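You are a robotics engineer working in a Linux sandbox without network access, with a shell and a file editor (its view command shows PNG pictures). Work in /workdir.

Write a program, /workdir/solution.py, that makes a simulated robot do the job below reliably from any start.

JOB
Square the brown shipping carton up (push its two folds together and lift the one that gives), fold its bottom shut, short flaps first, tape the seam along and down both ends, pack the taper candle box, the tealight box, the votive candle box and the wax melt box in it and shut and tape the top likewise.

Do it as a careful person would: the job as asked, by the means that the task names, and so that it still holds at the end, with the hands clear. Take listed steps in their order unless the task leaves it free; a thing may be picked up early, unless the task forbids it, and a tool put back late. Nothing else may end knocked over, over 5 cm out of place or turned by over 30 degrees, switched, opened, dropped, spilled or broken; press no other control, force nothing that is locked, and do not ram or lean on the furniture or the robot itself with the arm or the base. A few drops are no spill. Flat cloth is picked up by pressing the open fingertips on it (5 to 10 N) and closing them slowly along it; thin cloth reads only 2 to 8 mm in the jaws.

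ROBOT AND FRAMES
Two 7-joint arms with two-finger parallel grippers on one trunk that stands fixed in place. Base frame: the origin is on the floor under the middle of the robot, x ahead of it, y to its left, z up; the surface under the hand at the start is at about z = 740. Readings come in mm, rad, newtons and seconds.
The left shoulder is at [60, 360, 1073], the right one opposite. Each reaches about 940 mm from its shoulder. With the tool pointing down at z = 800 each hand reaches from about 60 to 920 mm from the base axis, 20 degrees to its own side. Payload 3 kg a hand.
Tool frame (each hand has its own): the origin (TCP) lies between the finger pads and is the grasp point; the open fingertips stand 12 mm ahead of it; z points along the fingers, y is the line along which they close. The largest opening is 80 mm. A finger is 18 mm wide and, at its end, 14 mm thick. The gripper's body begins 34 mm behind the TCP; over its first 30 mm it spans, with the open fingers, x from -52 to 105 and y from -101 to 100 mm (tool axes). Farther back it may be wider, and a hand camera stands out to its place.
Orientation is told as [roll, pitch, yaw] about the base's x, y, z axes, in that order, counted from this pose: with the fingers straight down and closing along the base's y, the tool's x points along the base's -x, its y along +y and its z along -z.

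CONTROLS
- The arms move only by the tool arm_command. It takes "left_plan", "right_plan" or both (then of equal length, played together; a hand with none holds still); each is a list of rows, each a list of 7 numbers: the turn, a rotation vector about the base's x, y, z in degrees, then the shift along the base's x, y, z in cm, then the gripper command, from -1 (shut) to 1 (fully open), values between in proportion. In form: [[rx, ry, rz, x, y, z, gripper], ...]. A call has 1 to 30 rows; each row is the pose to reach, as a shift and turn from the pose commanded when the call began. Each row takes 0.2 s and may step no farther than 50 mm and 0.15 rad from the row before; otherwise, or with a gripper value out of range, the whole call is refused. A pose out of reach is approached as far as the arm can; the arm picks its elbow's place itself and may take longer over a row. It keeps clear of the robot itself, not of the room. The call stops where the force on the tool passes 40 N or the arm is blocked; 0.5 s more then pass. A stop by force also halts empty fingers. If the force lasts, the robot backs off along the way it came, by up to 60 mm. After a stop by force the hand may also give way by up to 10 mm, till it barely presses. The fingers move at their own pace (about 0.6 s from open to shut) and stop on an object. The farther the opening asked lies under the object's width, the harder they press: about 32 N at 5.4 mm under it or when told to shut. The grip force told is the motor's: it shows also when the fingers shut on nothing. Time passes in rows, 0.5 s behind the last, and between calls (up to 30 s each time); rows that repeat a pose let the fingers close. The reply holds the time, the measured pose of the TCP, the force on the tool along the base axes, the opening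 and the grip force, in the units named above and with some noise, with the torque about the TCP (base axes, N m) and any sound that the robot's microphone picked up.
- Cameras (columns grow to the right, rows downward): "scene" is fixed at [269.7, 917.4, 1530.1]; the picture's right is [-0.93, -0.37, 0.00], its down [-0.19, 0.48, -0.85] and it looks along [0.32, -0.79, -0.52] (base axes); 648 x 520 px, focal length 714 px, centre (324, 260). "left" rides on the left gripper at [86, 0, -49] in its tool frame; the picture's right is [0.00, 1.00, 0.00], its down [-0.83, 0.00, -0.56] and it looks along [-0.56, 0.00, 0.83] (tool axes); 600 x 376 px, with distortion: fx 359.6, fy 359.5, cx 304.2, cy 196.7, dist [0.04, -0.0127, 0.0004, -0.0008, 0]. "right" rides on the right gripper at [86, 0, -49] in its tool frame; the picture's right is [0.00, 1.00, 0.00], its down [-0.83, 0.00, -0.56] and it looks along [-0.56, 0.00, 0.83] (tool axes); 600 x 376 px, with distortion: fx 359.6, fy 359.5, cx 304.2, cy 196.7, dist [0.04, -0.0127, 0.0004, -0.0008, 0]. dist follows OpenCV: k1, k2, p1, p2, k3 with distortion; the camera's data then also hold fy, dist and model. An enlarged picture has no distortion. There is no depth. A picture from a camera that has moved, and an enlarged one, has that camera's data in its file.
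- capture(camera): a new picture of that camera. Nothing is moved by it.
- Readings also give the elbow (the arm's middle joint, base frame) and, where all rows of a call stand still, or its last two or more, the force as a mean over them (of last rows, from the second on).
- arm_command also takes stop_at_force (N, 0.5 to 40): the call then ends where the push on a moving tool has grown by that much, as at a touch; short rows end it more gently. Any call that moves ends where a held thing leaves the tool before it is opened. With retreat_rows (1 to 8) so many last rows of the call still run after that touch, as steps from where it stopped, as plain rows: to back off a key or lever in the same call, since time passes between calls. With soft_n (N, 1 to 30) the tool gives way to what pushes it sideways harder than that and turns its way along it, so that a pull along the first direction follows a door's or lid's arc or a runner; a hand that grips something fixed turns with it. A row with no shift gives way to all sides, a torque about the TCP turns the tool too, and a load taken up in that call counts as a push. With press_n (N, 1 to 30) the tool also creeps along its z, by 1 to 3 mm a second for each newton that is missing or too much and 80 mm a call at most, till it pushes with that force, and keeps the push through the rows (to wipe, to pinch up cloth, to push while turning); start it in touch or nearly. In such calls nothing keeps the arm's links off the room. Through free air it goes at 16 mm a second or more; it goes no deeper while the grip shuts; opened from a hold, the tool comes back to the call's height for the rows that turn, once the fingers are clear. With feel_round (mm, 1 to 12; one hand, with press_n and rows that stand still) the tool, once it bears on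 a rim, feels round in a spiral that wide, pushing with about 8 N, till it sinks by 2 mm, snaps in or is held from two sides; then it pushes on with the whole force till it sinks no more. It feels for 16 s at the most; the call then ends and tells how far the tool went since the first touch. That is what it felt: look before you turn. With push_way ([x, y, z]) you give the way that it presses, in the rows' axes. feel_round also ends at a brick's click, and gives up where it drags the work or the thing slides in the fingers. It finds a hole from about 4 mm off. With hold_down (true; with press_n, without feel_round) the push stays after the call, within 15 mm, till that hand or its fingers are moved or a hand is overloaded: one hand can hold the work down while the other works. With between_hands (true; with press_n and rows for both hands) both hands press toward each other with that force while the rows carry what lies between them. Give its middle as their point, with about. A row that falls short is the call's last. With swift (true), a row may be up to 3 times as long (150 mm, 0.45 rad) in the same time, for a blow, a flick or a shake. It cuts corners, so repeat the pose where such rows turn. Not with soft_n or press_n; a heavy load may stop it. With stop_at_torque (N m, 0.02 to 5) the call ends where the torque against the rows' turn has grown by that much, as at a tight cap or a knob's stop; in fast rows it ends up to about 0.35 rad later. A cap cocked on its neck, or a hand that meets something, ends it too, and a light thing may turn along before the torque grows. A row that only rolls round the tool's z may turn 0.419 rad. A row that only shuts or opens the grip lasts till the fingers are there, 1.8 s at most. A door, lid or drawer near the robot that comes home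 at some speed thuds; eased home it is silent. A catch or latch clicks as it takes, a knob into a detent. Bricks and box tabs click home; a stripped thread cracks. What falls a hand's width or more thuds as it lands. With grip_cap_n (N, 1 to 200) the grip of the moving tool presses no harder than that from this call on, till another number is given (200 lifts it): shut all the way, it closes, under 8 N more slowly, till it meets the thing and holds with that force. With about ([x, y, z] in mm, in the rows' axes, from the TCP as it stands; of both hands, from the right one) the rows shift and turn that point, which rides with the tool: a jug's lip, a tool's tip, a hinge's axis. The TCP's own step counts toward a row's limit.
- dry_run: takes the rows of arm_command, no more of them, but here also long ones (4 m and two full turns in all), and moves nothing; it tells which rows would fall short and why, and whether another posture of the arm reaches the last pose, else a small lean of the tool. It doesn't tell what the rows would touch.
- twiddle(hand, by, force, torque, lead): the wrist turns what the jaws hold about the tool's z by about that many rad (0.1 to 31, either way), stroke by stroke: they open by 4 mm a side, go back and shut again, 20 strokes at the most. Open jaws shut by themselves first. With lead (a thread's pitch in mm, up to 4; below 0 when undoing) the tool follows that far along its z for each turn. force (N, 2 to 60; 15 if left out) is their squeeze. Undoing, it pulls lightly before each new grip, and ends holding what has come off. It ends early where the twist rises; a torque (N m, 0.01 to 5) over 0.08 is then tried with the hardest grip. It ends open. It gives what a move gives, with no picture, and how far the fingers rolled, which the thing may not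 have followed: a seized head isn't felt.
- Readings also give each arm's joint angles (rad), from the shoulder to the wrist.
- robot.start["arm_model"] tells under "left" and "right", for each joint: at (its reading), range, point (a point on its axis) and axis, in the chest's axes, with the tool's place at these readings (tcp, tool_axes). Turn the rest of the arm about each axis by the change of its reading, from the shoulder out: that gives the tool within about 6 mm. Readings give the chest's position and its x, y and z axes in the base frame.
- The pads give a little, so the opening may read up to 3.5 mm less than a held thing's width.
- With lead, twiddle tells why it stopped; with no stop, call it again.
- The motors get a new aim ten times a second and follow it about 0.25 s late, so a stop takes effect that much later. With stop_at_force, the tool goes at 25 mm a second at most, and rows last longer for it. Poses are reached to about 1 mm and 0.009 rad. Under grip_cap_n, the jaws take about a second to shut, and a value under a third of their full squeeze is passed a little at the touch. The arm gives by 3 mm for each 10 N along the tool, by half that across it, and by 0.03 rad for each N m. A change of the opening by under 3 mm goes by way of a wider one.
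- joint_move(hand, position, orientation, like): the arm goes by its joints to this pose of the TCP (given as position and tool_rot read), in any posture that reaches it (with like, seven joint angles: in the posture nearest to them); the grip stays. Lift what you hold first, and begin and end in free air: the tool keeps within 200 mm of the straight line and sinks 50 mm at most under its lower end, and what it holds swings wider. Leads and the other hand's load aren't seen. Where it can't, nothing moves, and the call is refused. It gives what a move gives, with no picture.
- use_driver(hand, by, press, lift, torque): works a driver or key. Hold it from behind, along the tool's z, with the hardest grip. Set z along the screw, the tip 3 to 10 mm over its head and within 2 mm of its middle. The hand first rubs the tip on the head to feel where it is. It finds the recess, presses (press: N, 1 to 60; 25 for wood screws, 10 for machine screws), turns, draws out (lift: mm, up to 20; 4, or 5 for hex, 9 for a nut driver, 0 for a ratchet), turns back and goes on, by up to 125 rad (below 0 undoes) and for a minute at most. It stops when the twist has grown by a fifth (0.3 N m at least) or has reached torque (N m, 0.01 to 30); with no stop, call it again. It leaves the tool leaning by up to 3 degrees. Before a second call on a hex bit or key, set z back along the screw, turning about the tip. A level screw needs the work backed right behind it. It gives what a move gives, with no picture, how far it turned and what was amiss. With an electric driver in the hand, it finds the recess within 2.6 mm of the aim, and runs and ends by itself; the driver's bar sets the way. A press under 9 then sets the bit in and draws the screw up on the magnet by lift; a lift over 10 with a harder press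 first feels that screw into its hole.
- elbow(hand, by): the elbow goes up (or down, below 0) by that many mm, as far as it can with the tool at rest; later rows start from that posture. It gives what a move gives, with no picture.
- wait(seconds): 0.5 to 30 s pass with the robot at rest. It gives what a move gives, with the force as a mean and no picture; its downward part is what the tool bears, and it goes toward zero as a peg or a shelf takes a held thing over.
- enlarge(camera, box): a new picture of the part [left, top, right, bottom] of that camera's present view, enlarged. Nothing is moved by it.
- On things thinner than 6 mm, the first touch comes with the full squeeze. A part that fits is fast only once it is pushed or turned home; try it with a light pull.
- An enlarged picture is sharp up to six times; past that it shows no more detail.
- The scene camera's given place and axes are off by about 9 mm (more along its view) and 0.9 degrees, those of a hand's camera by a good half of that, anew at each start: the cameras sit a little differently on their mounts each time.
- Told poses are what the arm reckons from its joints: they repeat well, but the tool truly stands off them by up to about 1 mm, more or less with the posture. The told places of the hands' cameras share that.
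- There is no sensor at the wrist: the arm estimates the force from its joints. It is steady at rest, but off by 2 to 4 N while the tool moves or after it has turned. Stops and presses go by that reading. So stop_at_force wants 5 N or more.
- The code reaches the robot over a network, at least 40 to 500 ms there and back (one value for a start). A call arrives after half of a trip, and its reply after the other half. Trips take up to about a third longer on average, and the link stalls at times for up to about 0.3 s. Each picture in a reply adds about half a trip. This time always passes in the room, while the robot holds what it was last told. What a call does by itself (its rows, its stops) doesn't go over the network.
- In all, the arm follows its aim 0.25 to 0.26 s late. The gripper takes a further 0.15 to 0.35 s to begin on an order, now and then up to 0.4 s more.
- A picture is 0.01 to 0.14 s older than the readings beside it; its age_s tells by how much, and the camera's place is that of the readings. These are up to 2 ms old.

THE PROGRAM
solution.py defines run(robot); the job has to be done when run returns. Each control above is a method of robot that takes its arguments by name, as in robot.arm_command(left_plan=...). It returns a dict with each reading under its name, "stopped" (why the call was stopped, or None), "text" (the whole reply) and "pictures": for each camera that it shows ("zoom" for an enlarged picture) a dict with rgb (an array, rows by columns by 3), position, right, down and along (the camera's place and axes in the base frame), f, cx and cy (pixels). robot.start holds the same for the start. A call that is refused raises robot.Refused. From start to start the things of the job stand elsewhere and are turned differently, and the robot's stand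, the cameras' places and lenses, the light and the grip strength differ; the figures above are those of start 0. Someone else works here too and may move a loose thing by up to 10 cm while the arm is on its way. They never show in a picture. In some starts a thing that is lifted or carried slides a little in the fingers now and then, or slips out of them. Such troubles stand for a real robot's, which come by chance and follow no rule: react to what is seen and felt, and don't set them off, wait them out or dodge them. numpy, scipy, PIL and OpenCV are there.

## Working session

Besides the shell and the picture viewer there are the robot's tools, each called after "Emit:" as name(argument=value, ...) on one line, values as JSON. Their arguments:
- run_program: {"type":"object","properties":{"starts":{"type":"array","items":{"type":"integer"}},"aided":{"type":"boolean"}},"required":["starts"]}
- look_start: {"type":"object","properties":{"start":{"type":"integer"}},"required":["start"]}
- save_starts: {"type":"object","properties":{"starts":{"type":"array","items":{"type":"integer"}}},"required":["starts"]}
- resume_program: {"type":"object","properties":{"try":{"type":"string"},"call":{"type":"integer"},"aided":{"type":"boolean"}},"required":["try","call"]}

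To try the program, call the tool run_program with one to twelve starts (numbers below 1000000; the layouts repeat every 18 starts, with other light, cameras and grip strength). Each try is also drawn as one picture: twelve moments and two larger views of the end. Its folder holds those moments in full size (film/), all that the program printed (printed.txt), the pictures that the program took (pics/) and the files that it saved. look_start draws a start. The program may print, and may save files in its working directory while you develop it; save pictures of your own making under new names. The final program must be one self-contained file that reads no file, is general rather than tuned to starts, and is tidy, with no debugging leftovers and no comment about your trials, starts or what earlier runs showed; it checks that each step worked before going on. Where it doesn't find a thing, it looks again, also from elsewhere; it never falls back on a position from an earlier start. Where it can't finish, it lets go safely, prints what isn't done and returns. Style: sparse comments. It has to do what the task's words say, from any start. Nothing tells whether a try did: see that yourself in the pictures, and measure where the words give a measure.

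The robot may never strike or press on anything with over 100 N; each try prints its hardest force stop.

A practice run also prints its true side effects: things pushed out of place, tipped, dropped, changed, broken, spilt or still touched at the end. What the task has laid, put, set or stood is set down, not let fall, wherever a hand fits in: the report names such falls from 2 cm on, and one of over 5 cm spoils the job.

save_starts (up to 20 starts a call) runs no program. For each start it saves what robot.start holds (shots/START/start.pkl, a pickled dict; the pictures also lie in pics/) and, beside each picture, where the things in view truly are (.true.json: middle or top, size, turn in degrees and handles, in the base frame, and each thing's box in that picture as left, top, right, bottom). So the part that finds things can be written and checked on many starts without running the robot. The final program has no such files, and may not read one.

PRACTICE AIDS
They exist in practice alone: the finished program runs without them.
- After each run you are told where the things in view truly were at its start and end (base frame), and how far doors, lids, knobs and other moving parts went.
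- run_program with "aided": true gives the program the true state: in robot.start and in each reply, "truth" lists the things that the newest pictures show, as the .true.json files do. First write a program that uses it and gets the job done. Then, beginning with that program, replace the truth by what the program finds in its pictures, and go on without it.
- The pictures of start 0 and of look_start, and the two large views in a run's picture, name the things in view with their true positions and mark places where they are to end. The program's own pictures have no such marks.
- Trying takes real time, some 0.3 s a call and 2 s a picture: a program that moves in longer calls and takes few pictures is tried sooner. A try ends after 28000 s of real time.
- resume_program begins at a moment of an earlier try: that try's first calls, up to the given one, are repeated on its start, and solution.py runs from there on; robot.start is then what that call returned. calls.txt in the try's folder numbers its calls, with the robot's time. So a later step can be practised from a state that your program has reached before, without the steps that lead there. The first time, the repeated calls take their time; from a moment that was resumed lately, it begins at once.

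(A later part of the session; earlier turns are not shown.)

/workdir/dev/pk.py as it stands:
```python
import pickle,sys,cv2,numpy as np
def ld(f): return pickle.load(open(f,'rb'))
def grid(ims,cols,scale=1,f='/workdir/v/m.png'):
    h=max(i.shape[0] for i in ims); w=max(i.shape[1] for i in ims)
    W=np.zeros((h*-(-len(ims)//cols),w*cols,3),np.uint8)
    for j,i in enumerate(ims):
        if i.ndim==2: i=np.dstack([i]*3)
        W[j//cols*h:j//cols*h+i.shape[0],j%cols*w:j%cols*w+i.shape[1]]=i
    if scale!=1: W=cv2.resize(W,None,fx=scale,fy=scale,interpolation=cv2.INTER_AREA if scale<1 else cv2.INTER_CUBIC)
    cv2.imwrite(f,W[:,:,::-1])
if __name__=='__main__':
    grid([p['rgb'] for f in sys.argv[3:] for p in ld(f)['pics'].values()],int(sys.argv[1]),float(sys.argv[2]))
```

```bash
cd /workdir && for d in runs/06[0-7]_start*; do grep -H -B2 "passed its limit at 40" $d/dbg.txt 2>/dev/null | cut -c1-130; done; echo; ./lg 067 124 96 110 l; ls runs/067_start128; cat runs/067_start128/printed.txt
```

```text
runs/060_start13/dbg.txt-83 press 7 4.8
runs/060_start13/dbg.txt-91 press 14 5.5
runs/060_start13/dbg.txt:92 !! stopped in row 3 (left hand): the force on the tool passed its limit at 40 N (the readings are from
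runs/064_start30/dbg.txt-24 == draw t 60
runs/064_start30/dbg.txt-34 press 11 8.8
runs/064_start30/dbg.txt:35 !! stopped in row 15 (right hand): the force on the tool passed its limit at 40 N (the readings are fr
runs/064_start30/dbg.txt:35 FAILED Failed('stopped in row 15 (right hand): the force on the tool passed its limit at 40 N (the rea
runs/064_start31/dbg.txt-314 C [533.  50.  22.  89.  73.  84.  75.  84.] 0.66 err [-1.  -0.4 -0.  -0. ]
runs/064_start31/dbg.txt-348 fit_fallen_gun [ 685.  -458.9  -61.5  711.9   57.4  134.7] 0.41
runs/064_start31/dbg.txt:349 !! stopped in row 18 (right hand): the force on the tool passed its limit at 40 N (the readings are f
runs/064_start31/dbg.txt:349 FAILED Failed('stopped in row 18 (right hand): the force on the tool passed its limit at 40 N (the re
--
runs/064_start31/dbg.txt-455 == draw t 1035
runs/064_start31/dbg.txt-463 press 11 7.2
runs/064_start31/dbg.txt:464 !! stopped in row 10 (left hand): the force on the tool passed its limit at 40 N (the readings are fr
runs/064_start31/dbg.txt:464 FAILED Failed('stopped in row 10 (left hand): the force on the tool passed its limit at 40 N (the rea
runs/066_start120/dbg.txt-24 == draw t 60
runs/066_start120/dbg.txt-34 press 11 9.3
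runs/066_start120/dbg.txt:35 !! stopped in row 17 (right hand): the force on the tool passed its limit at 40 N (the readings are f
runs/066_start120/dbg.txt:35 FAILED Failed('stopped in row 17 (right hand): the force on the tool passed its limit at 40 N (the re
--
runs/066_start120/dbg.txt-46 == draw t 95
runs/066_start120/dbg.txt-55 press 11 8.4
runs/066_start120/dbg.txt:56 !! stopped in row 7 (right hand): the force on the tool passed its limit at 40 N (the readings are fr
runs/066_start120/dbg.txt:56 FAILED Failed('stopped in row 7 (right hand): the force on the tool passed its limit at 40 N (the rea
runs/067_start124/dbg.txt-61 press 5 4.9
runs/067_start124/dbg.txt-67 press 5 5.2
runs/067_start124/dbg.txt:69 !! stopped in row 1 (left hand): the force on the tool passed its limit at 40 N (the readings are fro
runs/067_start124/dbg.txt:69 FAILED Failed('stopped in row 1 (left hand): the force on the tool passed its limit at 40 N (the read

96 l [609 217 752] [0 0 -1.65] [-3.6 -0.8 2.6] [0.21 0.63 0.04 2.11 -0.06 0.4 -1.36] [306 304 1280] 40.5
98 l [609 217 755] [0 0 -1.65] [-0.8 -1.7 -2.3] [0.21 0.62 0.04 2.11 -0.06 0.41 -1.36] [305 304 1282] 40.1
104 l [609 215 753] [0 -0.08 -1.65] [-0.9 -0.5 0.3] [0.13 0.63 0.11 2.12 0.05 0.39 -1.48] [309 318 1280] 40.1
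106 l [608 208 753] [0 -0.09 -1.66] [-1.6 0.6 0.1] [0.14 0.63 0.12 2.12 0.05 0.38 -1.47] [309 315 1280] 40.1
107 l [608 206 753] [0 -0.09 -1.66] [-0.1 0.6 -0.2] [0.14 0.63 0.12 2.11 0.05 0.38 -1.46] [309 314 1280] 40.1
108 l [608 205 753] [0 -0.09 -1.66] [-0.4 5.3 0.5] [0.15 0.63 0.11 2.11 0.04 0.38 -1.46] [309 314 1280] 40.1
calls.txt
dbg.txt
film
film.png
log.txt
look_007_survey.pkl
look_011_survey.pkl
look_015_survey.pkl
look_019_survey.pkl
look_023_see_carton.pkl
look_032_confirm.pkl
look_070_see_carton.pkl
look_074_confirm.pkl
look_093_see_carton.pkl
look_102_confirm.pkl
look_119_see_carton.pkl
look_125_confirm.pkl
look_135_see_carton.pkl
look_140_confirm.pkl
look_153_see_carton.pkl
look_157_confirm.pkl
look_165_see_carton.pkl
look_174_find.pkl
look_178_confirm.pkl
look_182_held_gun.pkl
look_185_held_gun.pkl
look_189_held_gun.pkl
look_199_confirm.pkl
look_204_held_gun.pkl
look_209_held_gun.pkl
look_218_held_gun.pkl
look_233_held_gun.pkl
look_246_see_carton.pkl
look_255_taped.pkl
look_258_taped.pkl
look_268_see_carton.pkl
look_273_confirm.pkl
look_304_see_carton.pkl
look_310_find.pkl
look_314_confirm.pkl
look_323_confirm.pkl
look_331_in_carton.pkl
look_337_see_carton.pkl
look_346_find.pkl
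look_350_confirm.pkl
look_357_confirm.pkl
look_365_in_carton.pkl
look_371_see_carton.pkl
look_376_find.pkl
look_379_confirm.pkl
look_386_confirm.pkl
look_394_in_carton.pkl
look_400_see_carton.pkl
look_406_find.pkl
look_409_confirm.pkl
look_417_confirm.pkl
look_425_in_carton.pkl
look_431_see_carton.pkl
look_438_confirm.pkl
look_449_see_carton.pkl
look_454_confirm.pkl
look_468_see_carton.pkl
look_472_confirm.pkl
look_480_see_carton.pkl
look_489_find.pkl
look_493_confirm.pkl
look_497_held_gun.pkl
look_500_held_gun.pkl
look_504_held_gun.pkl
look_514_confirm.pkl
look_519_held_gun.pkl
look_524_held_gun.pkl
look_534_held_gun.pkl
look_549_held_gun.pkl
look_562_see_carton.pkl
look_571_taped.pkl
look_574_taped.pkl
look_585_see_carton.pkl
look_594_fallen_gun.pkl
look_598_fallen_gun.pkl
look_621_see_carton.pkl
look_630_fallen_gun.pkl
look_634_fallen_gun.pkl
look_637_find.pkl
look_640_confirm.pkl
look_644_held_gun.pkl
look_647_held_gun.pkl
look_651_held_gun.pkl
pics
printed.txt
solution.py
state_0.pkl
state_119.pkl
state_135.pkl
state_153.pkl
state_165.pkl
state_19.pkl
state_246.pkl
state_258.pkl
state_304.pkl
state_331.pkl
state_365.pkl
state_394.pkl
state_425.pkl
state_432.pkl
state_449.pkl
state_468.pkl
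state_480.pkl
state_562.pkl
state_574.pkl
state_598.pkl
state_654.pkl
state_70.pkl
```

```bash
cd /workdir && cat src/c_eyes.py
```

```text
class Eyes:
    """Finds the things with the hand cameras and keeps where each was last seen."""

    SURVEY = [{L: (vec(760, 230, TABLE), 50, 20, 400), R: (vec(620, -380, TABLE), -60, 25, 420)},
              {L: (vec(620, 180, TABLE), -20, 34, 520), R: (vec(720, -280, TABLE), 5, 30, 500)},
              {L: (vec(600, 50, TABLE), -90, 42, 500), R: (vec(560, -50, TABLE), 90, 42, 500)},
              {L: (vec(520, 130, TABLE), -170, 25, 480), R: (vec(520, -220, TABLE), 170, 25, 480)}]
    FLAP_STAGES = [(0, 0, 0, 0), (0, 61, 0, 61), (0, 75, 42, 75), (42, 85, 42, 85), (90, 90, 90, 90)]

    def __init__(self, robot, arms):
        self.robot, self.arms = robot, arms
        self.mounts = {h: np.zeros(6) for h in (L, R)}
        self.places, self.sizes = {}, {**BOXES, GUN: GUN_BULK}
        self.carton_model, self.carton, self.rim = FLAT_CARTON, None, None
        self.views, self.seen_at = [], None
        self.handled = set()
        self.edge = None

    def look(self, *hands, shrink=1):
        self.arms.wait()
        return [View(self.arms.note(self.robot.capture(camera=h))['pictures'][h], self.mounts[h], self.arms.width(h), shrink)
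                for h in hands]

    def viewpoint(self, h, target, bearing, slope, distance):
        """An easy pose from which the camera looks at a target, as nearly along the bearing as may be."""
        def pose(turn, nearer):
            Q = rot(Z, bearing + turn) @ rot(Y, 34 - slope + nearer) @ DOWN
            return target - Q @ (distance * vec(-0.56, 0, 0.83) + vec(86, 0, -49)), Q

        def cost(change):
            p, Q = pose(*change)
            wrist = p - 200 * Q[:, 2]
            folded = (330 if h == L else 470) - np.linalg.norm((p - SHOULDER[h])[:2])
            excess = vec(3 * stretch(h, (p, Q)) + 30, 2 * (30 - self.arms.wrist_room(h, (p, Q))), folded,
                         self.arms.wall + 150 - min(p[1], wrist[1]), 290 - min(p[0], wrist[0]))
            return abs(change[0]) + 3 * abs(change[1]) + np.maximum(excess, 0).sum()
        return self.arms.drawn_in(h, pose(*min(itertools.product(range(-180, 180, 10), (0, 10, 20, -10, -20)), key=cost)))

    def look_at(self, sights, height=1080):
        self.arms.travel({h: self.viewpoint(h, *sight) for h, sight in sights.items()}, height)
        return self.look(*sights)

    def survey(self):
        """Finds everything from several sides, and with that how the cameras really sit on the hands."""
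        views = [view for sights in self.SURVEY for view in self.look_at(sights, 1040)]
        self.work_out(views)

    def work_out(self, views):
        states = FLAT_CARTON.search([vec(530, 60, yaw, 2, 0, 0, 0, 0) for yaw in range(-180, 180, 5)], views[2:], 240, 12, 6)
        self.carton = max((FLAT_CARTON.refine(state, views, (8, 6, 4, 4)) for state in states),
                          key=lambda state: FLAT_CARTON.merit(state, views, 4))
        for name in COLOURS:
            self.locate(name, views, 5)
        sightings = [(FLAT_CARTON, self.carton, views)] + [(self.model(name), state, views) for name, state in self.places.items()]
        adjust(sightings, (12, 10, 8, 8, 6, 6, 5, 4, 4, 3, 3, 2, 2, 1.5, 1.2, 1.2), list(self.mounts.values()))
        if FLAT_CARTON.support(self.carton, views).mean() < 0.3:
            raise Failed('the flat carton was not found')
        self.places.clear()
        for name in COLOURS:
            self.locate(name, views)

        def line_support(start, tangent):
            points = start + np.outer(np.arange(0, 1100, 14), tangent)
            middle = at_height(self.carton, TABLE) + heading(self.carton[2]) * 85
            points = points[clearance(points, middle, self.carton[2], (410, 273, 7)) > 5]
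            return sum(((view.match(points, tangent, 2)[2] - 0.35) * view.shows(view.project(points))).sum() for view in views)
        self.edge = max(range(200, 560, 2), key=lambda x: line_support(vec(x, -520, TABLE), Y))
        self.arms.wall = max(range(-750, -440, 2), key=lambda y: line_support(vec(self.edge, y, TABLE), X))

    # Boxes and gun

    def model(self, name):
        return LYING_GUN if name == GUN else box_model(self.sizes[name])

    def locate(self, name, views, blur=1.5):
        """Takes a box's or the gun's place on the table from pictures, if they show it well."""
        spots = []
        for p in np.concatenate([view.blobs(COLOURS[name], TABLE + 35) for view in views]):
            if 200 < p[0] < 1100 and abs(p[1]) < 750 and all(np.linalg.norm(p - q) > 40 for q in spots):
                spots.append(p)
        if name == GUN:
            kinds = [(GUN_BULK, LYING_GUN, [heading(a) * 25 + Z * 54 for a in range(0, 360, 90)])]
        else:
            length, width, height = BOXES[name]
            kinds = [(size, box_model(size), size * np.array(list(itertools.product((-0.44, 0.44), (-0.3, 0.3), [1]))))
                     for size in ((length, width, height), (length, height, width), (height, width, length))]
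        found, masks = [], [view.coloured(COLOURS[name]) for view in views]
        for size, model, painted in kinds if name in self.handled else kinds[:1]:
            for spot in spots:
                turned = [vec(*spot[:2], yaw) for yaw in range(-180, 180 if name == GUN else 0, 9)]
                for state in model.search(turned, views, 49, 7, 2):
                    state = model.refine(state, views, np.maximum((6, 4, 3, 2, 1.5, 1.5), blur))
                    support = model.support(state, views, blur)
                    paint = at_height(state, TABLE) + painted @ rot(Z, state[2]).T
                    right, shown = np.hstack([view.read(mask, view.project(paint)) for view, mask in zip(views, masks)])
                    if len(support) > 30 and support.mean() > 0.62 and right[shown].sum() > 0.4 * shown.sum():
                        found.append((support.mean(), state, size))
        if found:
            _, self.places[name], self.sizes[name] = max(found, key=lambda f: f[0])
        return bool(found)

    def find(self, name, h, height):
        """A close look at a thing, then wider ones until it is found."""
        sights = [sights[h] for sights in self.SURVEY] + [(vec(650, 480 * SIDE[h], TABLE), 0, 30, 520)]
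        if name in self.places:
            place = at_height(self.places[name], TABLE + 30)
            bearing = azimuth(place - SHOULDER[h]) + 30
            sights = [(place, bearing, 34, 340), (place, bearing - 70, 30, 450)] + sights
        for sight in sights:
            if self.locate(name, self.look_at({h: sight}, height)):
                return self.places[name]
        raise Failed(f'the {name} was not found')

    def fit_fallen_gun(self, views, spot):
        """Seeks the red handle in the space round a spot, then turns the rest of the gun about it."""
        corner, pace = at_height(spot - 328, TABLE), 8
        grid = corner + pace * np.moveaxis(np.indices((83, 83, 42)), 0, -1)
        seen = np.array([view.read(view.coloured('red'), view.project(grid)) for view in views])
        redness = (seen[:, 0] & seen[:, 1]).sum(0) / (seen[:, 1].sum(0) + 1.)
        for name in self.places.keys() & BOXES:
            redness *= clearance(grid, self.places[name], self.places[name][2], self.sizes[name]) > 15
        butts = grid.reshape(-1, 3)[np.argsort(-redness, None)[:1500]]
        slants = list(itertools.product(range(-180, 180, 8), range(-80, 81, 8)))
        ways = np.array([heading(yaw) * cos(pitch) - Z * sin(pitch) for yaw, pitch in slants])

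        def red_at(*distances):
            return sum(map_coordinates(redness, (butts - corner + ways[:, None] * d).T / pace, order=0) for d in distances)

        score, states = red_at(0, 20, 40, 60, 80, 100) - red_at(-35, 125), []
        for _ in range(12):
            i, j = np.unravel_index(score.argmax(), score.shape)
            score[np.ix_(np.linalg.norm(butts - butts[i], axis=1) < 55, ways @ ways[j] > 0.8)] = -1
            yaw, pitch = slants[j]
            rolled = [vec(0, 0, yaw, 0, pitch, roll) for roll in range(-180, 180, 15)]
            for state in rolled:
                state[[0, 1, 3]] = butts[i] - gun_axes(state) @ GUN_BUTT
            resting = [vec(*(butts[i] + heading(yaw) * 165)[:2], yaw + turn, TABLE + z, *slant)
                       for turn in range(-24, 25, 8) for z, *slant in GUN_RESTS]
            states += FALLEN_GUN.search(rolled + resting, views, 63, 9, 2)
        for count, blurs in ((24, (8, 8, 6, 5)), (4, (4, 3, 2, 1.5, 1.5))):
            states = sorted((FALLEN_GUN.refine(state, views, blurs) for state in states[:count]),
                            key=lambda state: (0.4 - FALLEN_GUN.support(state, views, blurs[-1], 2)).sum())
        return states[0]

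    def fallen_gun(self):
        """Finds the gun however it lies."""
        self.see_carton()
        self.arms.park(R)
        for spot in self.places[GUN], (700, 100), (650, 450), (450, 250):
            spot = at_height(spot, TABLE + GUN_MIDDLE)
            for _ in range(2):
                target = np.clip(spot, (380, 0, TABLE), (950, 650, 1000))
                sights = [(target, azimuth(target - SHOULDER[L]) + turn, 25, 400) for turn in (45, -45)]
                views = self.views + [self.look_at({L: sight})[0] for sight in sights]
                state = self.fit_fallen_gun(views, spot)
                support = FALLEN_GUN.support(state, views)
                former, spot = spot, gun_point(state, -45 * X)
                if len(support) < 60 or support.mean() < 0.35 or spot[2] < TABLE + 15:
                    break
                if support.mean() > 0.47 and np.linalg.norm(spot - former) < 120:
                    self.places[GUN] = state[:3]
                    return state
        raise Failed('the tape gun was not found')

    def held_gun(self):
        """How the gun lies in the left hand, off its place in a true grip, from the rims of its roll."""
        view, = self.look(L, shrink=3)
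        p, Q = self.arms.pose(L)
        view.place, view.axes = GUN_TOOL @ Q.T @ (view.place - p) + GUN_GRIP, GUN_TOOL @ Q.T @ view.axes
        guesses = [vec(0, 0, 0, z, -0.77 * z, 0) for z in range(-24, 19, 3)]
        states = [HELD_GUN.refine(state, [view], (5, 4, 3, 3, 2, 2, 1.5, 1.5, 1, 1))
                  for state in HELD_GUN.search(guesses, [view], 24, 2, 4)]
        state = max(states, key=lambda state: HELD_GUN.merit(state, [view]))
        support = HELD_GUN.support(state, [view])
        if len(support) < 40 or support.mean() < 0.6:
            raise Failed('the tape gun is not in the hand')
        return state

    # Carton

    def expect(self, rim, centre, yaw):
        self.rim, self.carton = rim, vec(*centre[:2], yaw, 90, 0, 0, 0, 0)

    def fit_carton(self, rim, wide):
        """The merit, model, state and rim of the best fit to the last views."""
        (x, y, yaw), views = self.carton[:3], self.views
        yaws = yaw + np.arange(-180 if wide else -30, 180 if wide else 31, 5)
        if rim:
            shapes = [(90, *bends) for bends in self.FLAP_STAGES] + [(skew, 0, 0, 0, 0) for skew in (62, 71, 80, 100, 109, 118)]
            kinds = [(STANDING_CARTON[rim], shapes)]
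            yaws = range(-65, 115, 5) if wide else yaws
        else:
            kinds = [(FLAT_CARTON, [(2, 0, 0, 0, 0)]), (LYING_CARTON, [(skew, 0, 0, 0, 0) for skew in range(10, 91, 8)])]
        found = []
        for model, shapes in kinds:
            guesses = [vec(x, y, yaw, *shape) for yaw in yaws for shape in shapes]
            for state in model.search(guesses, views, 200 if wide else 50, 10, 4):
                state = model.refine(state, views, (8, 6, 5, 4, 3, 3))
                if model is not LYING_CARTON or state[3] > 6:
                    found.append((model.merit(state, views, 3, 3), model, state))
        _, model, state = max(found, key=lambda f: f[0])
        if rim:
            for flap in (4, 6, 5, 7):
                bent = [np.r_[state[:flap], bend, state[flap + 1:]] for bend in (state[flap], *range(-30, 91, 5))]
                state = max(bent, key=lambda s: (model.support(s, views, 3, 4, flap) - 0.4).sum() - abs(s[flap] - state[flap]) / 10)
        state = model.refine(state, views, (3, 3, 2, 2, 1.5, 1.2))
        # Shut and bottom up, the carton has much the same outline as open and upright: the tape tells which it is.
        return model.merit(state, views, 2, 3) + 40 * (rim == UPENDED and self.tape_on_top(state, rim)), model, state, rim

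    def see_carton(self, *other_rims):
        """The carton's middle, its long direction, its skew and its upper flaps' bends."""
        for turn, slope, distance in ((0, 38, 480), (-35, 30, 520), (25, 40, 520)):
            if self.seen_at == self.arms.last['clock']:
                break
            target = at_height(self.carton, TABLE + (self.rim - 40 if self.rim else 85 * sin(self.carton[3])))
            if not self.rim:
                target += heading(self.carton[2]) * 85 * cos(self.carton[3])
            self.views = self.look_at({L: (target, turn - 35, slope, distance), R: (target, turn + 145, slope, distance)})
            self.arms.relax(L, R)
            for wide in (False, True):
                merit, *fit = max((self.fit_carton(rim, wide) for rim in {self.rim, *other_rims}), key=lambda fit: fit[0])
                if merit > (45 if wide else 70):
                    self.carton_model, self.carton, self.rim = fit
                    self.seen_at = self.arms.last['clock']
                    self.follow_things()
                    break
        if self.seen_at != self.arms.last['clock']:
            raise Failed('the carton was not found')
        return at_height(self.carton, TABLE), heading(self.carton[2]), self.carton[3], self.carton[4:].copy()

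    def follow_things(self):
        for name, place in list(self.places.items()):
            if self.model(name).merit(place, self.views, 1.5, 2) < 10:
                self.locate(name, self.views)

    def stands(self, wanted, former):
        """Whether the carton has been turned from one posture to the other."""
        self.see_carton(wanted, former)
        return self.rim == wanted

    def in_carton(self, name):
        centre, s = at_height(self.carton, TABLE + 40), heading(self.carton[2])
        for bearing in (90, 0):
            view, = self.look_at({R: (centre, self.carton[2] + bearing, 5, 330)}, TABLE + 250)
            if any(clearance(p, centre, azimuth(s), (LONG, SHORT, 99)) < 0 for p in view.blobs(COLOURS[name], centre[2])):
                self.places.pop(name, None)
                return True
        return False

    def confirm(self, *hands, name=None):
        """A last look before touching the carton or a named thing, in case it was moved meanwhile."""
        views = self.look(*hands, shrink=2)
        model, state = (self.model(name), self.places[name]) if name else (self.carton_model, self.carton)
        nearby, rival = [model.refine(s, views, (4, 3, 2)) for s in (state, *model.search([state], views, 110, 10, 1))]
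        if np.linalg.norm((nearby - state)[:2]) < 6:
            state = nearby
        here, there = [model.support(s, views, 3) for s in (state, rival)]
        elsewhere = np.linalg.norm((rival - state)[:2]) > 12 and there.sum() > here.sum()
        if len(here) > 10 and here.mean() < max(0.4, there.mean() - 0.12 if elsewhere else 0):
            raise Failed(f'the {name or "carton"} was moved')

    @staticmethod
    def tape_cover(views, points, across):
        """The share of points on the seam where a picture shows tape that differs from the card beside it."""
        covered = np.zeros(len(points), bool)
        for view in views:
            lanes = points[:, None] + np.outer((-62, -54, 54, 62, -8, -4, 0, 4, 8), across)
            tint, inside = view.read(view.tint, view.project(lanes))
            middle = np.median(tint[:, 4:], 1)
            unlike = np.min([np.linalg.norm(middle - tint[:, side].mean(1), axis=1) for side in ([0, 1], [2, 3])], 0)
            covered |= inside.all(1) & (unlike > 0.13)
        return covered.mean()

    def tape_on_top(self, carton, rim):
        seam = at_height(carton, TABLE + rim + 2) + np.outer(np.arange(-110, 111, 5), heading(carton[2]))
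        return self.tape_cover(self.views, seam, heading(carton[2] + 90)) > 0.85
```

```bash
cd /workdir && cat src/c_fit.py; cat src/z_dev.py; cat mk
```

```text
class View:
    """A hand camera's picture without distortion, with maps of its edges in twelve directions."""

    WAYS = 12

    def __init__(self, picture, mount, opening=80., shrink=1):
        self.mount = mount
        self.place = np.array(picture['position'], float)
        self.axes = np.column_stack([picture[key] for key in ('right', 'down', 'along')])
        self.focal, self.centre = vec(picture['f'], picture.get('fy', picture['f'])), vec(picture['cx'], picture['cy'])
        lens = np.diag([*self.focal, 1.])
        lens[:2, 2] = self.centre
        self.rgb = cv2.undistort(np.maximum(picture['rgb'], 1).astype(np.uint8), lens, vec(*picture.get('dist', [0] * 5)))
        if shrink > 1:
            self.rgb = cv2.resize(self.rgb, None, fx=1 / shrink, fy=1 / shrink, interpolation=cv2.INTER_AREA)
            self.focal, self.centre = self.focal / shrink, (self.centre + 0.5) / shrink - 0.5
        rows, columns = np.indices(self.rgb.shape[:2])
        aside = np.abs(columns - self.centre[0]) / self.focal[0]
        fingers = (rows > self.centre[1] + 0.27 * self.focal[1]) & (aside > opening / 216 - 0.07) & (aside < opening / 160 + 0.35)
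        self.clear = cv2.erode(self.rgb.any(2).astype(np.uint8), np.ones((9, 9)), borderValue=0).astype(bool) & ~fingers

        r, g, b = cv2.split(np.log(cv2.GaussianBlur(self.rgb.astype(np.float32), (0, 0), 1) + 8))
        self.tint = np.dstack([r - g, g - b])

        r, g, b = cv2.split(np.log(cv2.GaussianBlur(self.rgb.astype(np.float32), (0, 0), 0.7) + 25))
        layers = cv2.merge([(r + g + b) / 3, r - g, (g - b) * 0.7])
        layers -= 0.8 * cv2.GaussianBlur(layers, (0, 0), 3)
        slopes = [cv2.Scharr(layers, -1, *order) for order in ((1, 0), (0, 1))]
        grid = np.dstack(np.mgrid[-6:7, -6:7][::-1])
        strength = []
        for way in np.arange(self.WAYS) * 180 / self.WAYS:
            along, across = heading(way)[:2], heading(way + 90)[:2]
            line = np.exp(-(grid @ along) ** 2 / 18 - (grid @ across) ** 2 / 0.4)
            slope = cv2.filter2D(cv2.addWeighted(slopes[0], across[0], slopes[1], across[1], 0), -1, line / line.sum())
            strength.append(np.linalg.norm(slope, axis=2))
        strength = np.array(strength)
        strength = np.maximum(strength - 0.8 * np.roll(strength, self.WAYS // 2, 0), 0) / max(3 * np.median(strength[::3]), 0.1)
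        self.strength = strength
        near = np.array([cv2.GaussianBlur(cv2.dilate(self.belief(s), np.ones((11, 11))), (0, 0), 3) for s in strength])
        self.near = near - 0.6 * near.mean(0) - 0.15

    @staticmethod
    def belief(strength):
        return strength ** 2 / (1 + strength ** 2)

    def eye(self):
        return self.place + self.axes @ self.mount[:3]

    def true_axes(self):
        return self.axes @ cv2.Rodrigues(np.radians(self.mount[3:]))[0]

    def project(self, points):
        d = (points - self.eye()) @ self.true_axes()
        return self.centre + self.focal * d[..., :2] / np.maximum(d[..., 2:], 1e-3)

    def on_level(self, pixels, z):
        rays = np.c_[(pixels - self.centre) / self.focal, np.ones(len(pixels))] @ self.true_axes().T
        return self.eye() + rays * (z - self.eye()[2]) / np.minimum(rays[:, 2:], -1e-3)

    def shows(self, pixels):
        return self.read(self.clear, pixels)[0]

    def coloured(self, colour):
        a, b = cv2.split(self.tint)
        return {'red': (a > 0.28) & (b < 0.45 * a), 'blue': (a < -0.12) & (b < -0.14),
                'green': (a < -0.15) & (b > 0.05), 'yellow': (b > 0.8) & (a < 0.24 * b) & (a > 0)}[colour]

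    def blobs(self, colour, z):
        """Where patches of a colour would lie if they were at that height."""
        mask = cv2.morphologyEx(self.coloured(colour).astype(np.uint8), cv2.MORPH_CLOSE, np.ones((5, 5)))
        _, _, stats, middles = cv2.connectedComponentsWithStats(mask)
        return self.on_level(middles[1:][stats[1:, cv2.CC_STAT_AREA] > 120], z)

    def read(self, maps, pixels, *layer):
        column, row = [np.clip(pixels[..., i] + 0.5, 0, self.clear.shape[1 - i] - 1).astype(int) for i in (0, 1)]
        return maps[(*layer, row, column)], self.clear[row, column]

    def directions(self, points, tangents):
        along = self.project(points + tangents) - self.project(points)
        angle = np.arctan2(along[:, 1], along[:, 0])
        return np.rint(angle / np.pi * self.WAYS).astype(int) % self.WAYS, np.c_[-np.sin(angle), np.cos(angle)]

    def match(self, points, tangents, blur, contrast=1.):
        """For each point of a model's edge: its normal, the likeliest edge pixel on it and that pixel's weight."""
        pixels = self.project(points)
        way, normal = self.directions(points, tangents)
        offsets = np.arange(-np.ceil(2.5 * blur) - 1, np.ceil(2.5 * blur) + 2)
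        line = pixels[:, None] + offsets[:, None] * normal[:, None]
        profile = map_coordinates(self.strength, [way[:, None] + 0 * offsets, line[..., 1], line[..., 0]], order=1)
        before, here, after = profile[:, :-2], profile[:, 1:-1], profile[:, 2:]
        offset = offsets[1:-1] + (after - before) / np.maximum(2 * (2 * here - before - after), 1e-6)
        weight = ((here > before) & (here >= after)) * self.belief(here / contrast) * np.exp(-(offset / blur) ** 2 / 2)
        best = np.arange(len(points)), (weight * here ** 0.2).argmax(1)
        return normal, pixels + normal * np.clip(offset[best], -99, 99)[:, None], weight[best]


def block(size, pace=12.):
    """A block's half size and its edges as rows of point, tangent and the two faces' normals."""
    half, axes, rows = np.array(size) / 2, np.eye(3), []
    for i, j, k in ((0, 1, 2), (1, 2, 0), (2, 0, 1)):
        count = int(size[i] / pace)
        for a, b, t in itertools.product((-1, 1), (-1, 1), (np.arange(count) - (count - 1) / 2) * pace):
            rows.append([axes[i] * t + (axes[j] * a + axes[k] * b) * half, axes[i], axes[j] * a, axes[k] * b])
    return half, np.array(rows)


def ring(radius, pace=7., face=Z):
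    """One rim of a cylinder, in the form of a block."""
    angles = np.linspace(0, 360, int(2 * np.pi * radius / pace), endpoint=False)
    return np.zeros(3), np.array([[heading(a) * radius, heading(a + 90), face, face] for a in angles])


def sheet(corners, core, pace=7.):
    """A sheet's core and the outline of its underside, in the form of a block."""
    sides = itertools.pairwise(at_height(corner, 0) for corner in corners + corners[:1])
    return vec(*core) / 2, np.array([[point, unit(b - a), -Z, -Z] for a, b in sides for point in steps([a, b], pace)])


def cylinder(radius, height, pace=7.):
    """A cylinder's core and both its rims, in the form of a block."""
    rows = [[point + up * height / 2, tangent, unit(point), up] for point, tangent, _, _ in ring(radius, pace)[1] for up in (Z, -Z)]
    return vec(0.68 * radius, 0.68 * radius, height / 2 - 1), np.array(rows)


class Model:
    """Rigid parts, and a function that places them for a state [x, y, yaw, ...]."""

    def __init__(self, parts, placing, give):
        self.halves = np.array([half for half, _ in parts])
        self.rows = np.concatenate([rows for _, rows in parts])
        self.owner = np.concatenate([[i] * len(rows) for i, (_, rows) in enumerate(parts)]).astype(int)
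        self.placing = placing
        self.give = vec(*give)

    def points(self, state, which):
        origins, turns = self.placing(state)
        return origins[self.owner[which]] + np.einsum('nij,nj->ni', turns[self.owner[which]], self.rows[which, 0])

    def visible(self, state, view):
        """Indices, places and tangents of the edge points that face the camera and aren't hidden or joined."""
        origins, turns = self.placing(state)
        points, tangents, a, b = np.einsum('nij,nkj->kni', turns[self.owner], self.rows)
        points = points + origins[self.owner]
        sight = view.eye() - points
        which = np.flatnonzero(np.maximum((sight * a).sum(1), (sight * b).sum(1)) > 0)

        def local(p):
            return (p - origins[:, None]) @ turns

        halves = self.halves[:, None]
        for out, back in ((a, b), (b, a)):
            which = which[~(np.abs(local((points + 1.2 * out - 0.7 * back)[which])) < halves).all(2).any(0)]
        start = local((points + 0.2 * (a + b))[which])
        way = local(view.eye()[None]) - start + 1e-9
        enter, leave = (-np.sign(way) * halves - start) / way, (np.sign(way) * halves - start) / way
        which = which[~(np.maximum(enter.max(2), 0) < leave.min(2)).any(0)]
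        return which, points[which], tangents[which]

    def matches(self, state, view, blur, contrast=1.):
        which, points, tangents = self.visible(state, view)
        shown = view.shows(view.project(points))
        return which[shown], *view.match(points[shown], tangents[shown], blur, contrast)

    def support(self, state, views, blur=1.5, contrast=1., part=None):
        """How well each visible edge point is borne out by the pictures, from 0 to 1."""
        matches = [self.matches(state, view, blur, contrast) for view in views]
        return np.concatenate([weight if part is None else weight[self.owner[which] == part] for which, _, _, weight in matches])

    def merit(self, *arguments):
        return (self.support(*arguments) - 0.3).sum()

    def search(self, states, views, reach, pace, count):
        """The best few of some states, each slid over the table."""
        line = np.arange(-(reach // pace), reach // pace + 1) * pace
        shifts = np.array(list(itertools.product(line, line, [0.])))
        found = []
        for state in states:
            score = np.zeros(len(shifts))
            for view in views:
                _, points, tangents = self.visible(state, view)
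                stride = 1 + len(points) // 90
                points, tangents = points[::stride], tangents[::stride]
                value, inside = view.read(view.near, view.project(points + shifts[:, None]), view.directions(points, tangents)[0])
                score += (value * inside).sum(1) * stride
            found.append((score.max(), np.r_[state[:2] + shifts[score.argmax(), :2], state[2:]]))
        best = []
        for _, state in sorted(found, key=lambda f: -f[0]):
            if all(np.abs(state - other).max() > 11 for other in best):
                best.append(state)
        return best[:count]

    def refine(self, state, views, blurs=(6, 4, 3, 2, 1.5, 1.2)):
        state = state.copy()
        adjust([(self, state, views)], blurs)
        return state


MOUNT_GIVE = vec(4, 4, 10, 0.4, 0.4, 0.4)


def adjust(sightings, blurs, mounts=()):
    """Fits the states of (model, state, views), and the cameras' mount errors if given, in place."""
    unknowns = [*mounts, *(state for _, state, _ in sightings)]
    gives = np.concatenate([MOUNT_GIVE] * len(mounts) + [model.give for model, _, _ in sightings])
    first = np.cumsum([0] + [len(u) for u in unknowns])
    for blur in blurs:
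        normal, pull = np.eye(len(gives)), np.zeros(len(gives))
        pull[:6 * len(mounts)] = -np.ravel(mounts) / gives[:6 * len(mounts)]
        for model, state, views in sightings:
            for view in views:
                which, across, found, weight = model.matches(state, view, blur)

                def misses():
                    return ((found - view.project(model.points(state, which))) * across).sum(1)

                miss, slopes = misses(), np.zeros((len(gives), len(which)))
                for values, start in zip(unknowns, first):
                    if len(which) and (values is state or values is view.mount):
                        for i in np.flatnonzero(gives[start:start + len(values)]):
                            values[i] += 0.01
                            slopes[start + i] = (miss - misses()) * 100 * gives[start + i]
                            values[i] -= 0.01
                normal += slopes * weight / (2 * blur) ** 2 @ slopes.T
                pull += slopes * weight / (2 * blur) ** 2 @ miss
        change = np.linalg.solve(normal, pull) * gives
        for values, start in zip(unknowns, first):
            values += change[start:start + len(values)]


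def carton_model(rim=None, skew_give=10):
    """Lying, or standing with its upper hinges at rim. State: x, y, yaw, skew and the four upper flaps' bends."""
    lengths, heights = vec(LONG, SHORT, LONG, SHORT) - BOARD, vec(LONG_HIGH, SHORT_HIGH, LONG_HIGH, SHORT_HIGH)
    parts = [block((length, BOARD, height)) for length, height in zip(lengths, heights)]
    parts += [block((length - 5, BOARD, FLAP)) for length in lengths] * 2

    def placing(state):
        along = np.array([X, heading(state[3]), -X, -heading(state[3])])
        inward = along[:, [1, 0, 2]] * (-1, 1, 0)
        middles = np.roll(along * lengths[:, None], 1, 0) / 2 - inward * BOARD / 2
        bends = np.r_[np.zeros(4), state[4:], np.full(4, 90 if rim == UPRIGHT else 180)][:, None]
        along, up = np.tile(along, (3, 1)), Z * cos(bends) + np.tile(inward, (3, 1)) * sin(bends)
        origins = np.tile(middles, (3, 1)) + Z * np.r_[0 * heights, heights, -heights][:, None] / 2
        origins[4:] += up[4:] * FLAP / 2
        turn = rot(Z, state[2])
        if rim:
            origins += Z * (rim - LONG_HIGH / 2)
        else:
            origins, turn = origins - middles[0] + Y * BOARD / 2, turn @ rot(X, 90)
        return at_height(state, TABLE) + origins @ turn.T, turn @ np.stack([along, np.cross(up, along), up], 2)

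    return Model(parts, placing, (30, 30, 10, skew_give) + (10 if rim else 0,) * 4)


def rigid_model(parts, origins):
    """State: x, y, yaw of a thing on the table."""
    def placing(state):
        turn = rot(Z, state[2])
        return at_height(state, TABLE) + np.array(origins) @ turn.T, np.array([turn] * len(parts))
    return Model(parts, placing, (30, 30, 20))


@functools.cache
def box_model(size):
    return rigid_model([block(size, 7)], [(0, 0, size[2] / 2)])


def gun_axes(state):
    return rot(Z, state[2]) @ rot(Y, state[4]) @ rot(X, state[5])


def gun_point(state, point=(0, 0, 0)):
    return state[[0, 1, 3]] + np.array(point) @ gun_axes(state).T


def on_edge(gun):
    return abs(gun_axes(gun)[2, 1]) > 0.88


def free_model(parts, origins, give):
    """State: x, y, yaw, z, pitch, roll."""
    return Model(parts, lambda state: (gun_point(state, origins), np.array([gun_axes(state)] * len(parts))), give)


FLAT_CARTON, LYING_CARTON = carton_model(skew_give=0), carton_model()
STANDING_CARTON = {rim: carton_model(rim) for rim in (UPRIGHT, UPENDED)}
LYING_GUN = rigid_model([ring(54), ring(38), ring(12.5), block((128, 20, 29), 7)],
                        [(0, 0, 53), (0, 0, 53), (103.5, -59.5, 55), (-123.5, -26.5, 29)])
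FALLEN_GUN = free_model([cylinder(54, 48), ring(38), ring(38, face=-Z), cylinder(12.5, 52), block((128, 20, 29), 7),
                         sheet([(-55, -25), (80, -40), (122, -50), (129, -41), (50, 30), (-55, 30)], (100, 58, 1))],
                        [(0, 0, 0), (0, 0, 24), (0, 0, -24), (103.5, -59.5, 0), (-123.5, -26.5, 0), (-20, -16, -29)],
                        (30, 30, 20, 30, 20, 20))
HELD_GUN = free_model([ring(radius, 2) for radius in (54, 38, 36, 14)], np.outer((24, 24, 25, 28.5), Z), (9, 9, 0, 9, 9, 3))


import pickle, base64, time, traceback
np.set_printoptions(precision=1, suppress=True, linewidth=200)
_count = [0]; _truth = {}; _pics = {}
def dbg(*a):
    with open('dbg.txt', 'a') as f: print(_count[0], *a, file=f)
def _hook(cls, name):
    old = getattr(cls, name)
    def deco(f): setattr(cls, name, lambda self, *a, **k: f(old, self, *a, **k))
    return deco
@_hook(Arms, 'note')
def _(old, self, reply):
    _count[0] += 1
    extra = [l[:150] for l in reply['text'].split('\n') if not l.startswith(('clock', 'left_', 'right_', 'chest')) and 'joints allow' not in l and 'so far' not in l and 'as much as was asked' not in l and l != 'taken' and l.strip()]
    extra = [l.replace('hand out of reach, approached as far as the arm can', 'SHORT').replace('(1 is at the shoulder)', '') for l in extra if 'mean over' not in l and not l.endswith('can: row 1')]
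    if extra: dbg('!!', *extra)
    _truth.update({t['name'].replace('brown shipping carton', 'C').replace('red tape', 'tape'): t for t in reply.get('truth') or []})
    _pics.update(reply.get('pictures') or {})
    if 'left_position' in reply:
        with open('log.txt', 'a') as f:
            for h in (L, R): print(_count[0], h[0], *[np.round(reply[h + k], d).tolist() for k, d in (('_position', 0), ('_tool_rot', 2), ('_force', 1), ('_joint angles', 2), ('_elbow', 0), ('_grip_width', 1))], file=f)
    return old(self, reply)
@_hook(Eyes, 'look')
def _(old, self, *hands, **k):
    _truth.clear(); _pics.clear()
    v = old(self, *hands, **k)
    who = [f.name for f in traceback.extract_stack() if f.name not in ('_', '<lambda>', 'look_at')][-1]
    pickle.dump(dict(pics=_pics, truth=_truth, poses={h: self.arms.pose(h) for h in (L, R)}, widths={h: self.arms.width(h) for h in (L, R)}, eyes=_state(self), stage=_stage[0], count=_count[0]), open(f'look_{_count[0]:03d}_{who}.pkl', 'wb'))
    return v
def _state(e): return {k: v for k, v in vars(e).items() if k in ('mounts', 'places', 'sizes', 'carton', 'rim', 'edge', 'handled')} | dict(wall=e.arms.wall)
@_hook(Eyes, 'fit_carton')
def _(old, self, rim, wide=False):
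    ok = old(self, rim, wide)
    dbg('C', rim, *([ok[2].round(), f'{ok[1].support(ok[2], self.views).mean():.2f}', round(ok[0])] if ok else ['NOT FOUND', wide]))
    return ok
@_hook(Eyes, 'find')
def _(old, self, name, *a):
    p = old(self, name, *a); t = _truth.get(name)
    dbg('found', name, p, *([(p - t['centre'] - rot(Z, t['yaw']) @ vec(36.5, 9.6, 0) * (name == GUN))[:2], round(wrap(p[2] - t['yaw'], 180), 1)] if t else []))
    return p
def _tell(cls, name, show):
    @_hook(cls, name)
    def _(old, self, *a, **k):
        r = old(self, *a, **k); dbg(name, *show(self, a, r)); return r
_tell(Eyes, 'survey', lambda s, a, r: [s.edge, s.arms.wall, *s.mounts.values(), *[p.round() for p in s.places.values()]])
_tell(Eyes, 'fit_fallen_gun', lambda s, a, r: [r, f'{FALLEN_GUN.support(r, a[0]).mean():.2f}', *[_truth[GUN][k] for k in ('centre', 'yaw', 'tilt') if GUN in _truth]])
_tell(Eyes, 'held_gun', lambda s, a, r: [r])
_tell(Job, 'taped', lambda s, a, r: [r])
_tell(Arms, 'press', lambda s, a, r: [a[1], round(r, 1)])
_tell(Arms, 'grip', lambda s, a, r: [s.width(a[0]), s.squeeze(a[0])])
_tell(Job, 'set_down', lambda s, a, r: [s.arms.pose(R)[0] - a[0][0]])
def save_state(j, what):
    dbg('==', what, 't', round(j.arms.last['clock']))
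    pickle.dump(dict(eyes=_state(j.eyes) | dict(gun_home=j.gun_home), stage=_stage[0], count=_count[0], poses={h: j.arms.pose(h) for h in (L, R)}), open(f'state_{_count[0]}.pkl', 'wb'))
for _n in ('fold_short_flaps', 'fold_long_flap', 'tape', 'draw', 'carry', 'taped', 'tip_gun', 'hang_gun'):
    _hook(Job, _n)(lambda old, self, *a, n=_n: (save_state(self, n), old(self, *a))[1])
_stage = [0]
@_hook(Job, 'plan')
def _(old, self):
    def wrapped(i, what, step):
        def go():
            _stage[0] = i; save_state(self, what)
            try: step()
            except Exception as e:
                dbg('FAILED', repr(e), [f'{f.name}:{f.lineno}' for f in traceback.extract_tb(e.__traceback__) if f.name not in ('_', '<lambda>', 'go')])
                _fails[0] += 1
                if _fails[0] > DEV['fails']: raise Halt
                raise
        return what, go
    first = 0
    if DEV['resume']:
        st = min(pickle.loads(base64.b64decode(DEV['resume'])), key=lambda st: sum(np.linalg.norm(st['poses'][h][0] - self.arms.pose(h)[0]) for h in (L, R))); vars(self.eyes).update(st['eyes']); self.arms.wall = st['eyes']['wall']; self.gun_home = st['eyes'].get('gun_home'); self.eyes.sizes[GUN] = GUN_BULK; first = st['stage']; _count[0] = st['count']
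    return [wrapped(i, *p) for i, p in enumerate(old(self))][first:DEV['until']]
_fails = [0]
class Halt(Exception): pass
_run = run
def run(robot):
    try: _run(robot)
    except Halt: print('halted at call', _count[0])
#!/usr/bin/env python3
"""./mk final | ./mk [fails=N] [until=N] [resume=runs/x/state_N.pkl] [extra=file]"""
import sys,base64,os,py_compile
os.chdir('/workdir')
import pickle,glob
def load(run,start,call,stage=None):
    f=(glob.glob(f'runs/{run}_start{start}/state_{int(call)}.pkl')+glob.glob(f'runs/{run}_start{start}/look_{int(call):03d}_*.pkl'))[0]
    d=pickle.load(open(f,'rb')); return dict(eyes=d['eyes'],poses=d['poses'],count=int(call),stage=int(stage) if stage else d['stage'])
s=''.join(open(f'src/{n}.py').read() for n in ('a_base','b_arms','c_fit','c_eyes','d_job'))
if sys.argv[1:]!=['final']:
    o=dict(a.split('=') for a in sys.argv[1:]); v=open('dev/vt.py').read()
    s+='\n\n'+v[v.index('def true_carton'):].split('\n#END')[0]+open('src/z_dev.py').read()
    s+='DEV = %r\n'%dict(fails=int(o.get('fails',0)),until=int(o.get('until',99)),resume='resume' in o and base64.b64encode(pickle.dumps([load(*x.split('/')) for x in o['resume'].split(',')])))
    if 'extra' in o: s+=open(o['extra']).read()
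open('solution.py','w').write(s); py_compile.compile('solution.py',doraise=True)
```

```bash
cd /workdir && python3 dev/pk.py 3 0.8 runs/067_start128/look_519_held_gun.pkl runs/067_start128/look_524_held_gun.pkl runs/067_start128/look_549_held_gun.pkl runs/067_start128/look_562_see_carton.pkl runs/067_start128/look_571_taped.pkl runs/067_start128/look_574_taped.pkl runs/067_start128/look_594_fallen_gun.pkl runs/067_start128/look_598_fallen_gun.pkl; ./lg 067 128 515 552 l
```

```text
515 l [319 -37 976] [0 -1.03 -1.22] [5.1 2.1 -2.4] [-0.02 -0.36 1.06 2.68 2.48 0.56 -2.39] [-12 287 1383] 21.8
518 l [318 -37 976] [0 -1.03 -1.22] [4.2 1.6 -1.5] [-0.02 -0.36 1.06 2.68 2.48 0.56 -2.39] [-11 287 1383] 21.8
520 l [340 -27 1010] [0.29 -1.05 -1.48] [-3.2 -0.8 -4.3] [0.01 -0.46 0.99 2.69 2.44 0.55 -2.42] [-40 292 1376] 24.4
521 l [341 -24 1013] [0.08 -1.06 -1.28] [2.1 0.5 -2.4] [0.06 -0.44 0.92 2.69 2.34 0.56 -2.28] [-32 300 1380] 22.5
522 l [366 -14 1045] [0.1 -1.06 -1.3] [5.2 1.6 -2.1] [0.08 -0.47 0.82 2.67 2.17 0.57 -2.16] [-37 307 1380] 21.8
525 l [388 -8 1037] [0.11 -1.09 -1.31] [3.9 0.6 2.5] [0.01 -0.41 0.82 2.65 2.2 0.62 -2.27] [-14 301 1386] 21.8
526 l [386 -10 1038] [0.05 -1.1 -1.26] [5.8 3.1 12.3] [0.02 -0.4 0.81 2.65 2.2 0.63 -2.24] [-13 302 1386] 21.8
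527 l [385 -10 1038] [0.05 -1.1 -1.26] [4.9 2.8 11.6] [0.02 -0.41 0.8 2.66 2.2 0.64 -2.24] [-14 302 1386] 21.8
528 l [522 39 1039] [-0.64 -1 -0.65] [2.8 1.3 16] [-0.16 -0.03 0.6 2.38 1.68 0.84 -1.88] [124 323 1391] 21.8
529 l [656 88 1021] [-1.03 -0.79 -0.35] [1.7 0.2 8.4] [-0.22 0.39 0.47 1.96 1.32 1.02 -1.5] [251 365 1338] 21.8
530 l [691 101 1013] [-1.1 -0.73 -0.3] [1.5 0 6.3] [-0.22 0.5 0.44 1.81 1.25 1.08 -1.39] [281 373 1313] 21.8
531 l [691 101 1014] [-1.1 -0.73 -0.31] [2.8 0.3 6.8] [-0.22 0.5 0.44 1.81 1.24 1.08 -1.39] [281 373 1313] 21.8
535 l [743 120 973] [-1.2 -0.61 -0.24] [1.7 -0.4 -2.5] [-0.2 0.74 0.39 1.55 1.16 1.17 -1.24] [331 383 1254] 21.8
536 l [741 119 936] [-1.21 -0.61 -0.24] [2 0.5 -2.4] [-0.2 0.81 0.39 1.54 1.16 1.16 -1.29] [341 385 1237] 22.9
537 l [732 116 1075] [-0.91 -0.88 -0.44] [3.3 0.6 -2.4] [-0.21 0.48 0.43 1.68 1.17 1.05 -1.41] [275 372 1319] 22.3
538 l [733 116 1075] [-0.91 -0.88 -0.44] [3.3 1.1 -2.8] [-0.21 0.48 0.43 1.68 1.17 1.05 -1.41] [275 372 1318] 22.3
539 l [732 116 1075] [-0.91 -0.88 -0.44] [3.8 1.2 -3.6] [-0.21 0.48 0.43 1.69 1.17 1.04 -1.41] [274 371 1319] 22.3
540 l [733 116 1075] [-0.91 -0.88 -0.44] [3.7 1.4 -3.8] [-0.21 0.48 0.43 1.68 1.17 1.04 -1.41] [275 371 1319] 22.3
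541 l [732 116 1075] [-0.91 -0.88 -0.44] [3.6 1 -3.7] [-0.21 0.48 0.43 1.68 1.17 1.04 -1.41] [275 371 1319] 22.3
546 l [734 261 953] [0 0.48 1.39] [-1.4 -3.6 -4.5] [0.05 0.57 -0.02 1.58 0.53 1.13 1.16] [300 350 1294] 21.8
547 l [734 260 799] [0 0.48 1.73] [-2.3 -5 -0.1] [0.07 0.77 0.01 1.7 0.74 0.71 1.22] [338 340 1243] 22.1
548 l [734 261 799] [-0 0.48 1.73] [-2.7 -6.8 2.4] [0.07 0.76 0.01 1.7 0.74 0.7 1.22] [337 340 1244] 21.4
550 l [734 262 799] [0 0.47 1.73] [0.3 1 -2.2] [0.07 0.76 0.01 1.7 0.74 0.71 1.23] [337 340 1244] 21.4
551 l [734 261 799] [0 0.47 1.73] [0.7 0.7 -0.4] [0.07 0.76 0.01 1.7 0.74 0.71 1.23] [337 340 1244] 40.5
552 l [732 276 869] [0 0.47 1.73] [0.4 0.6 -1.1] [0.07 0.62 -0.02 1.75 0.69 0.8 1.28] [311 345 1282] 40.5
```

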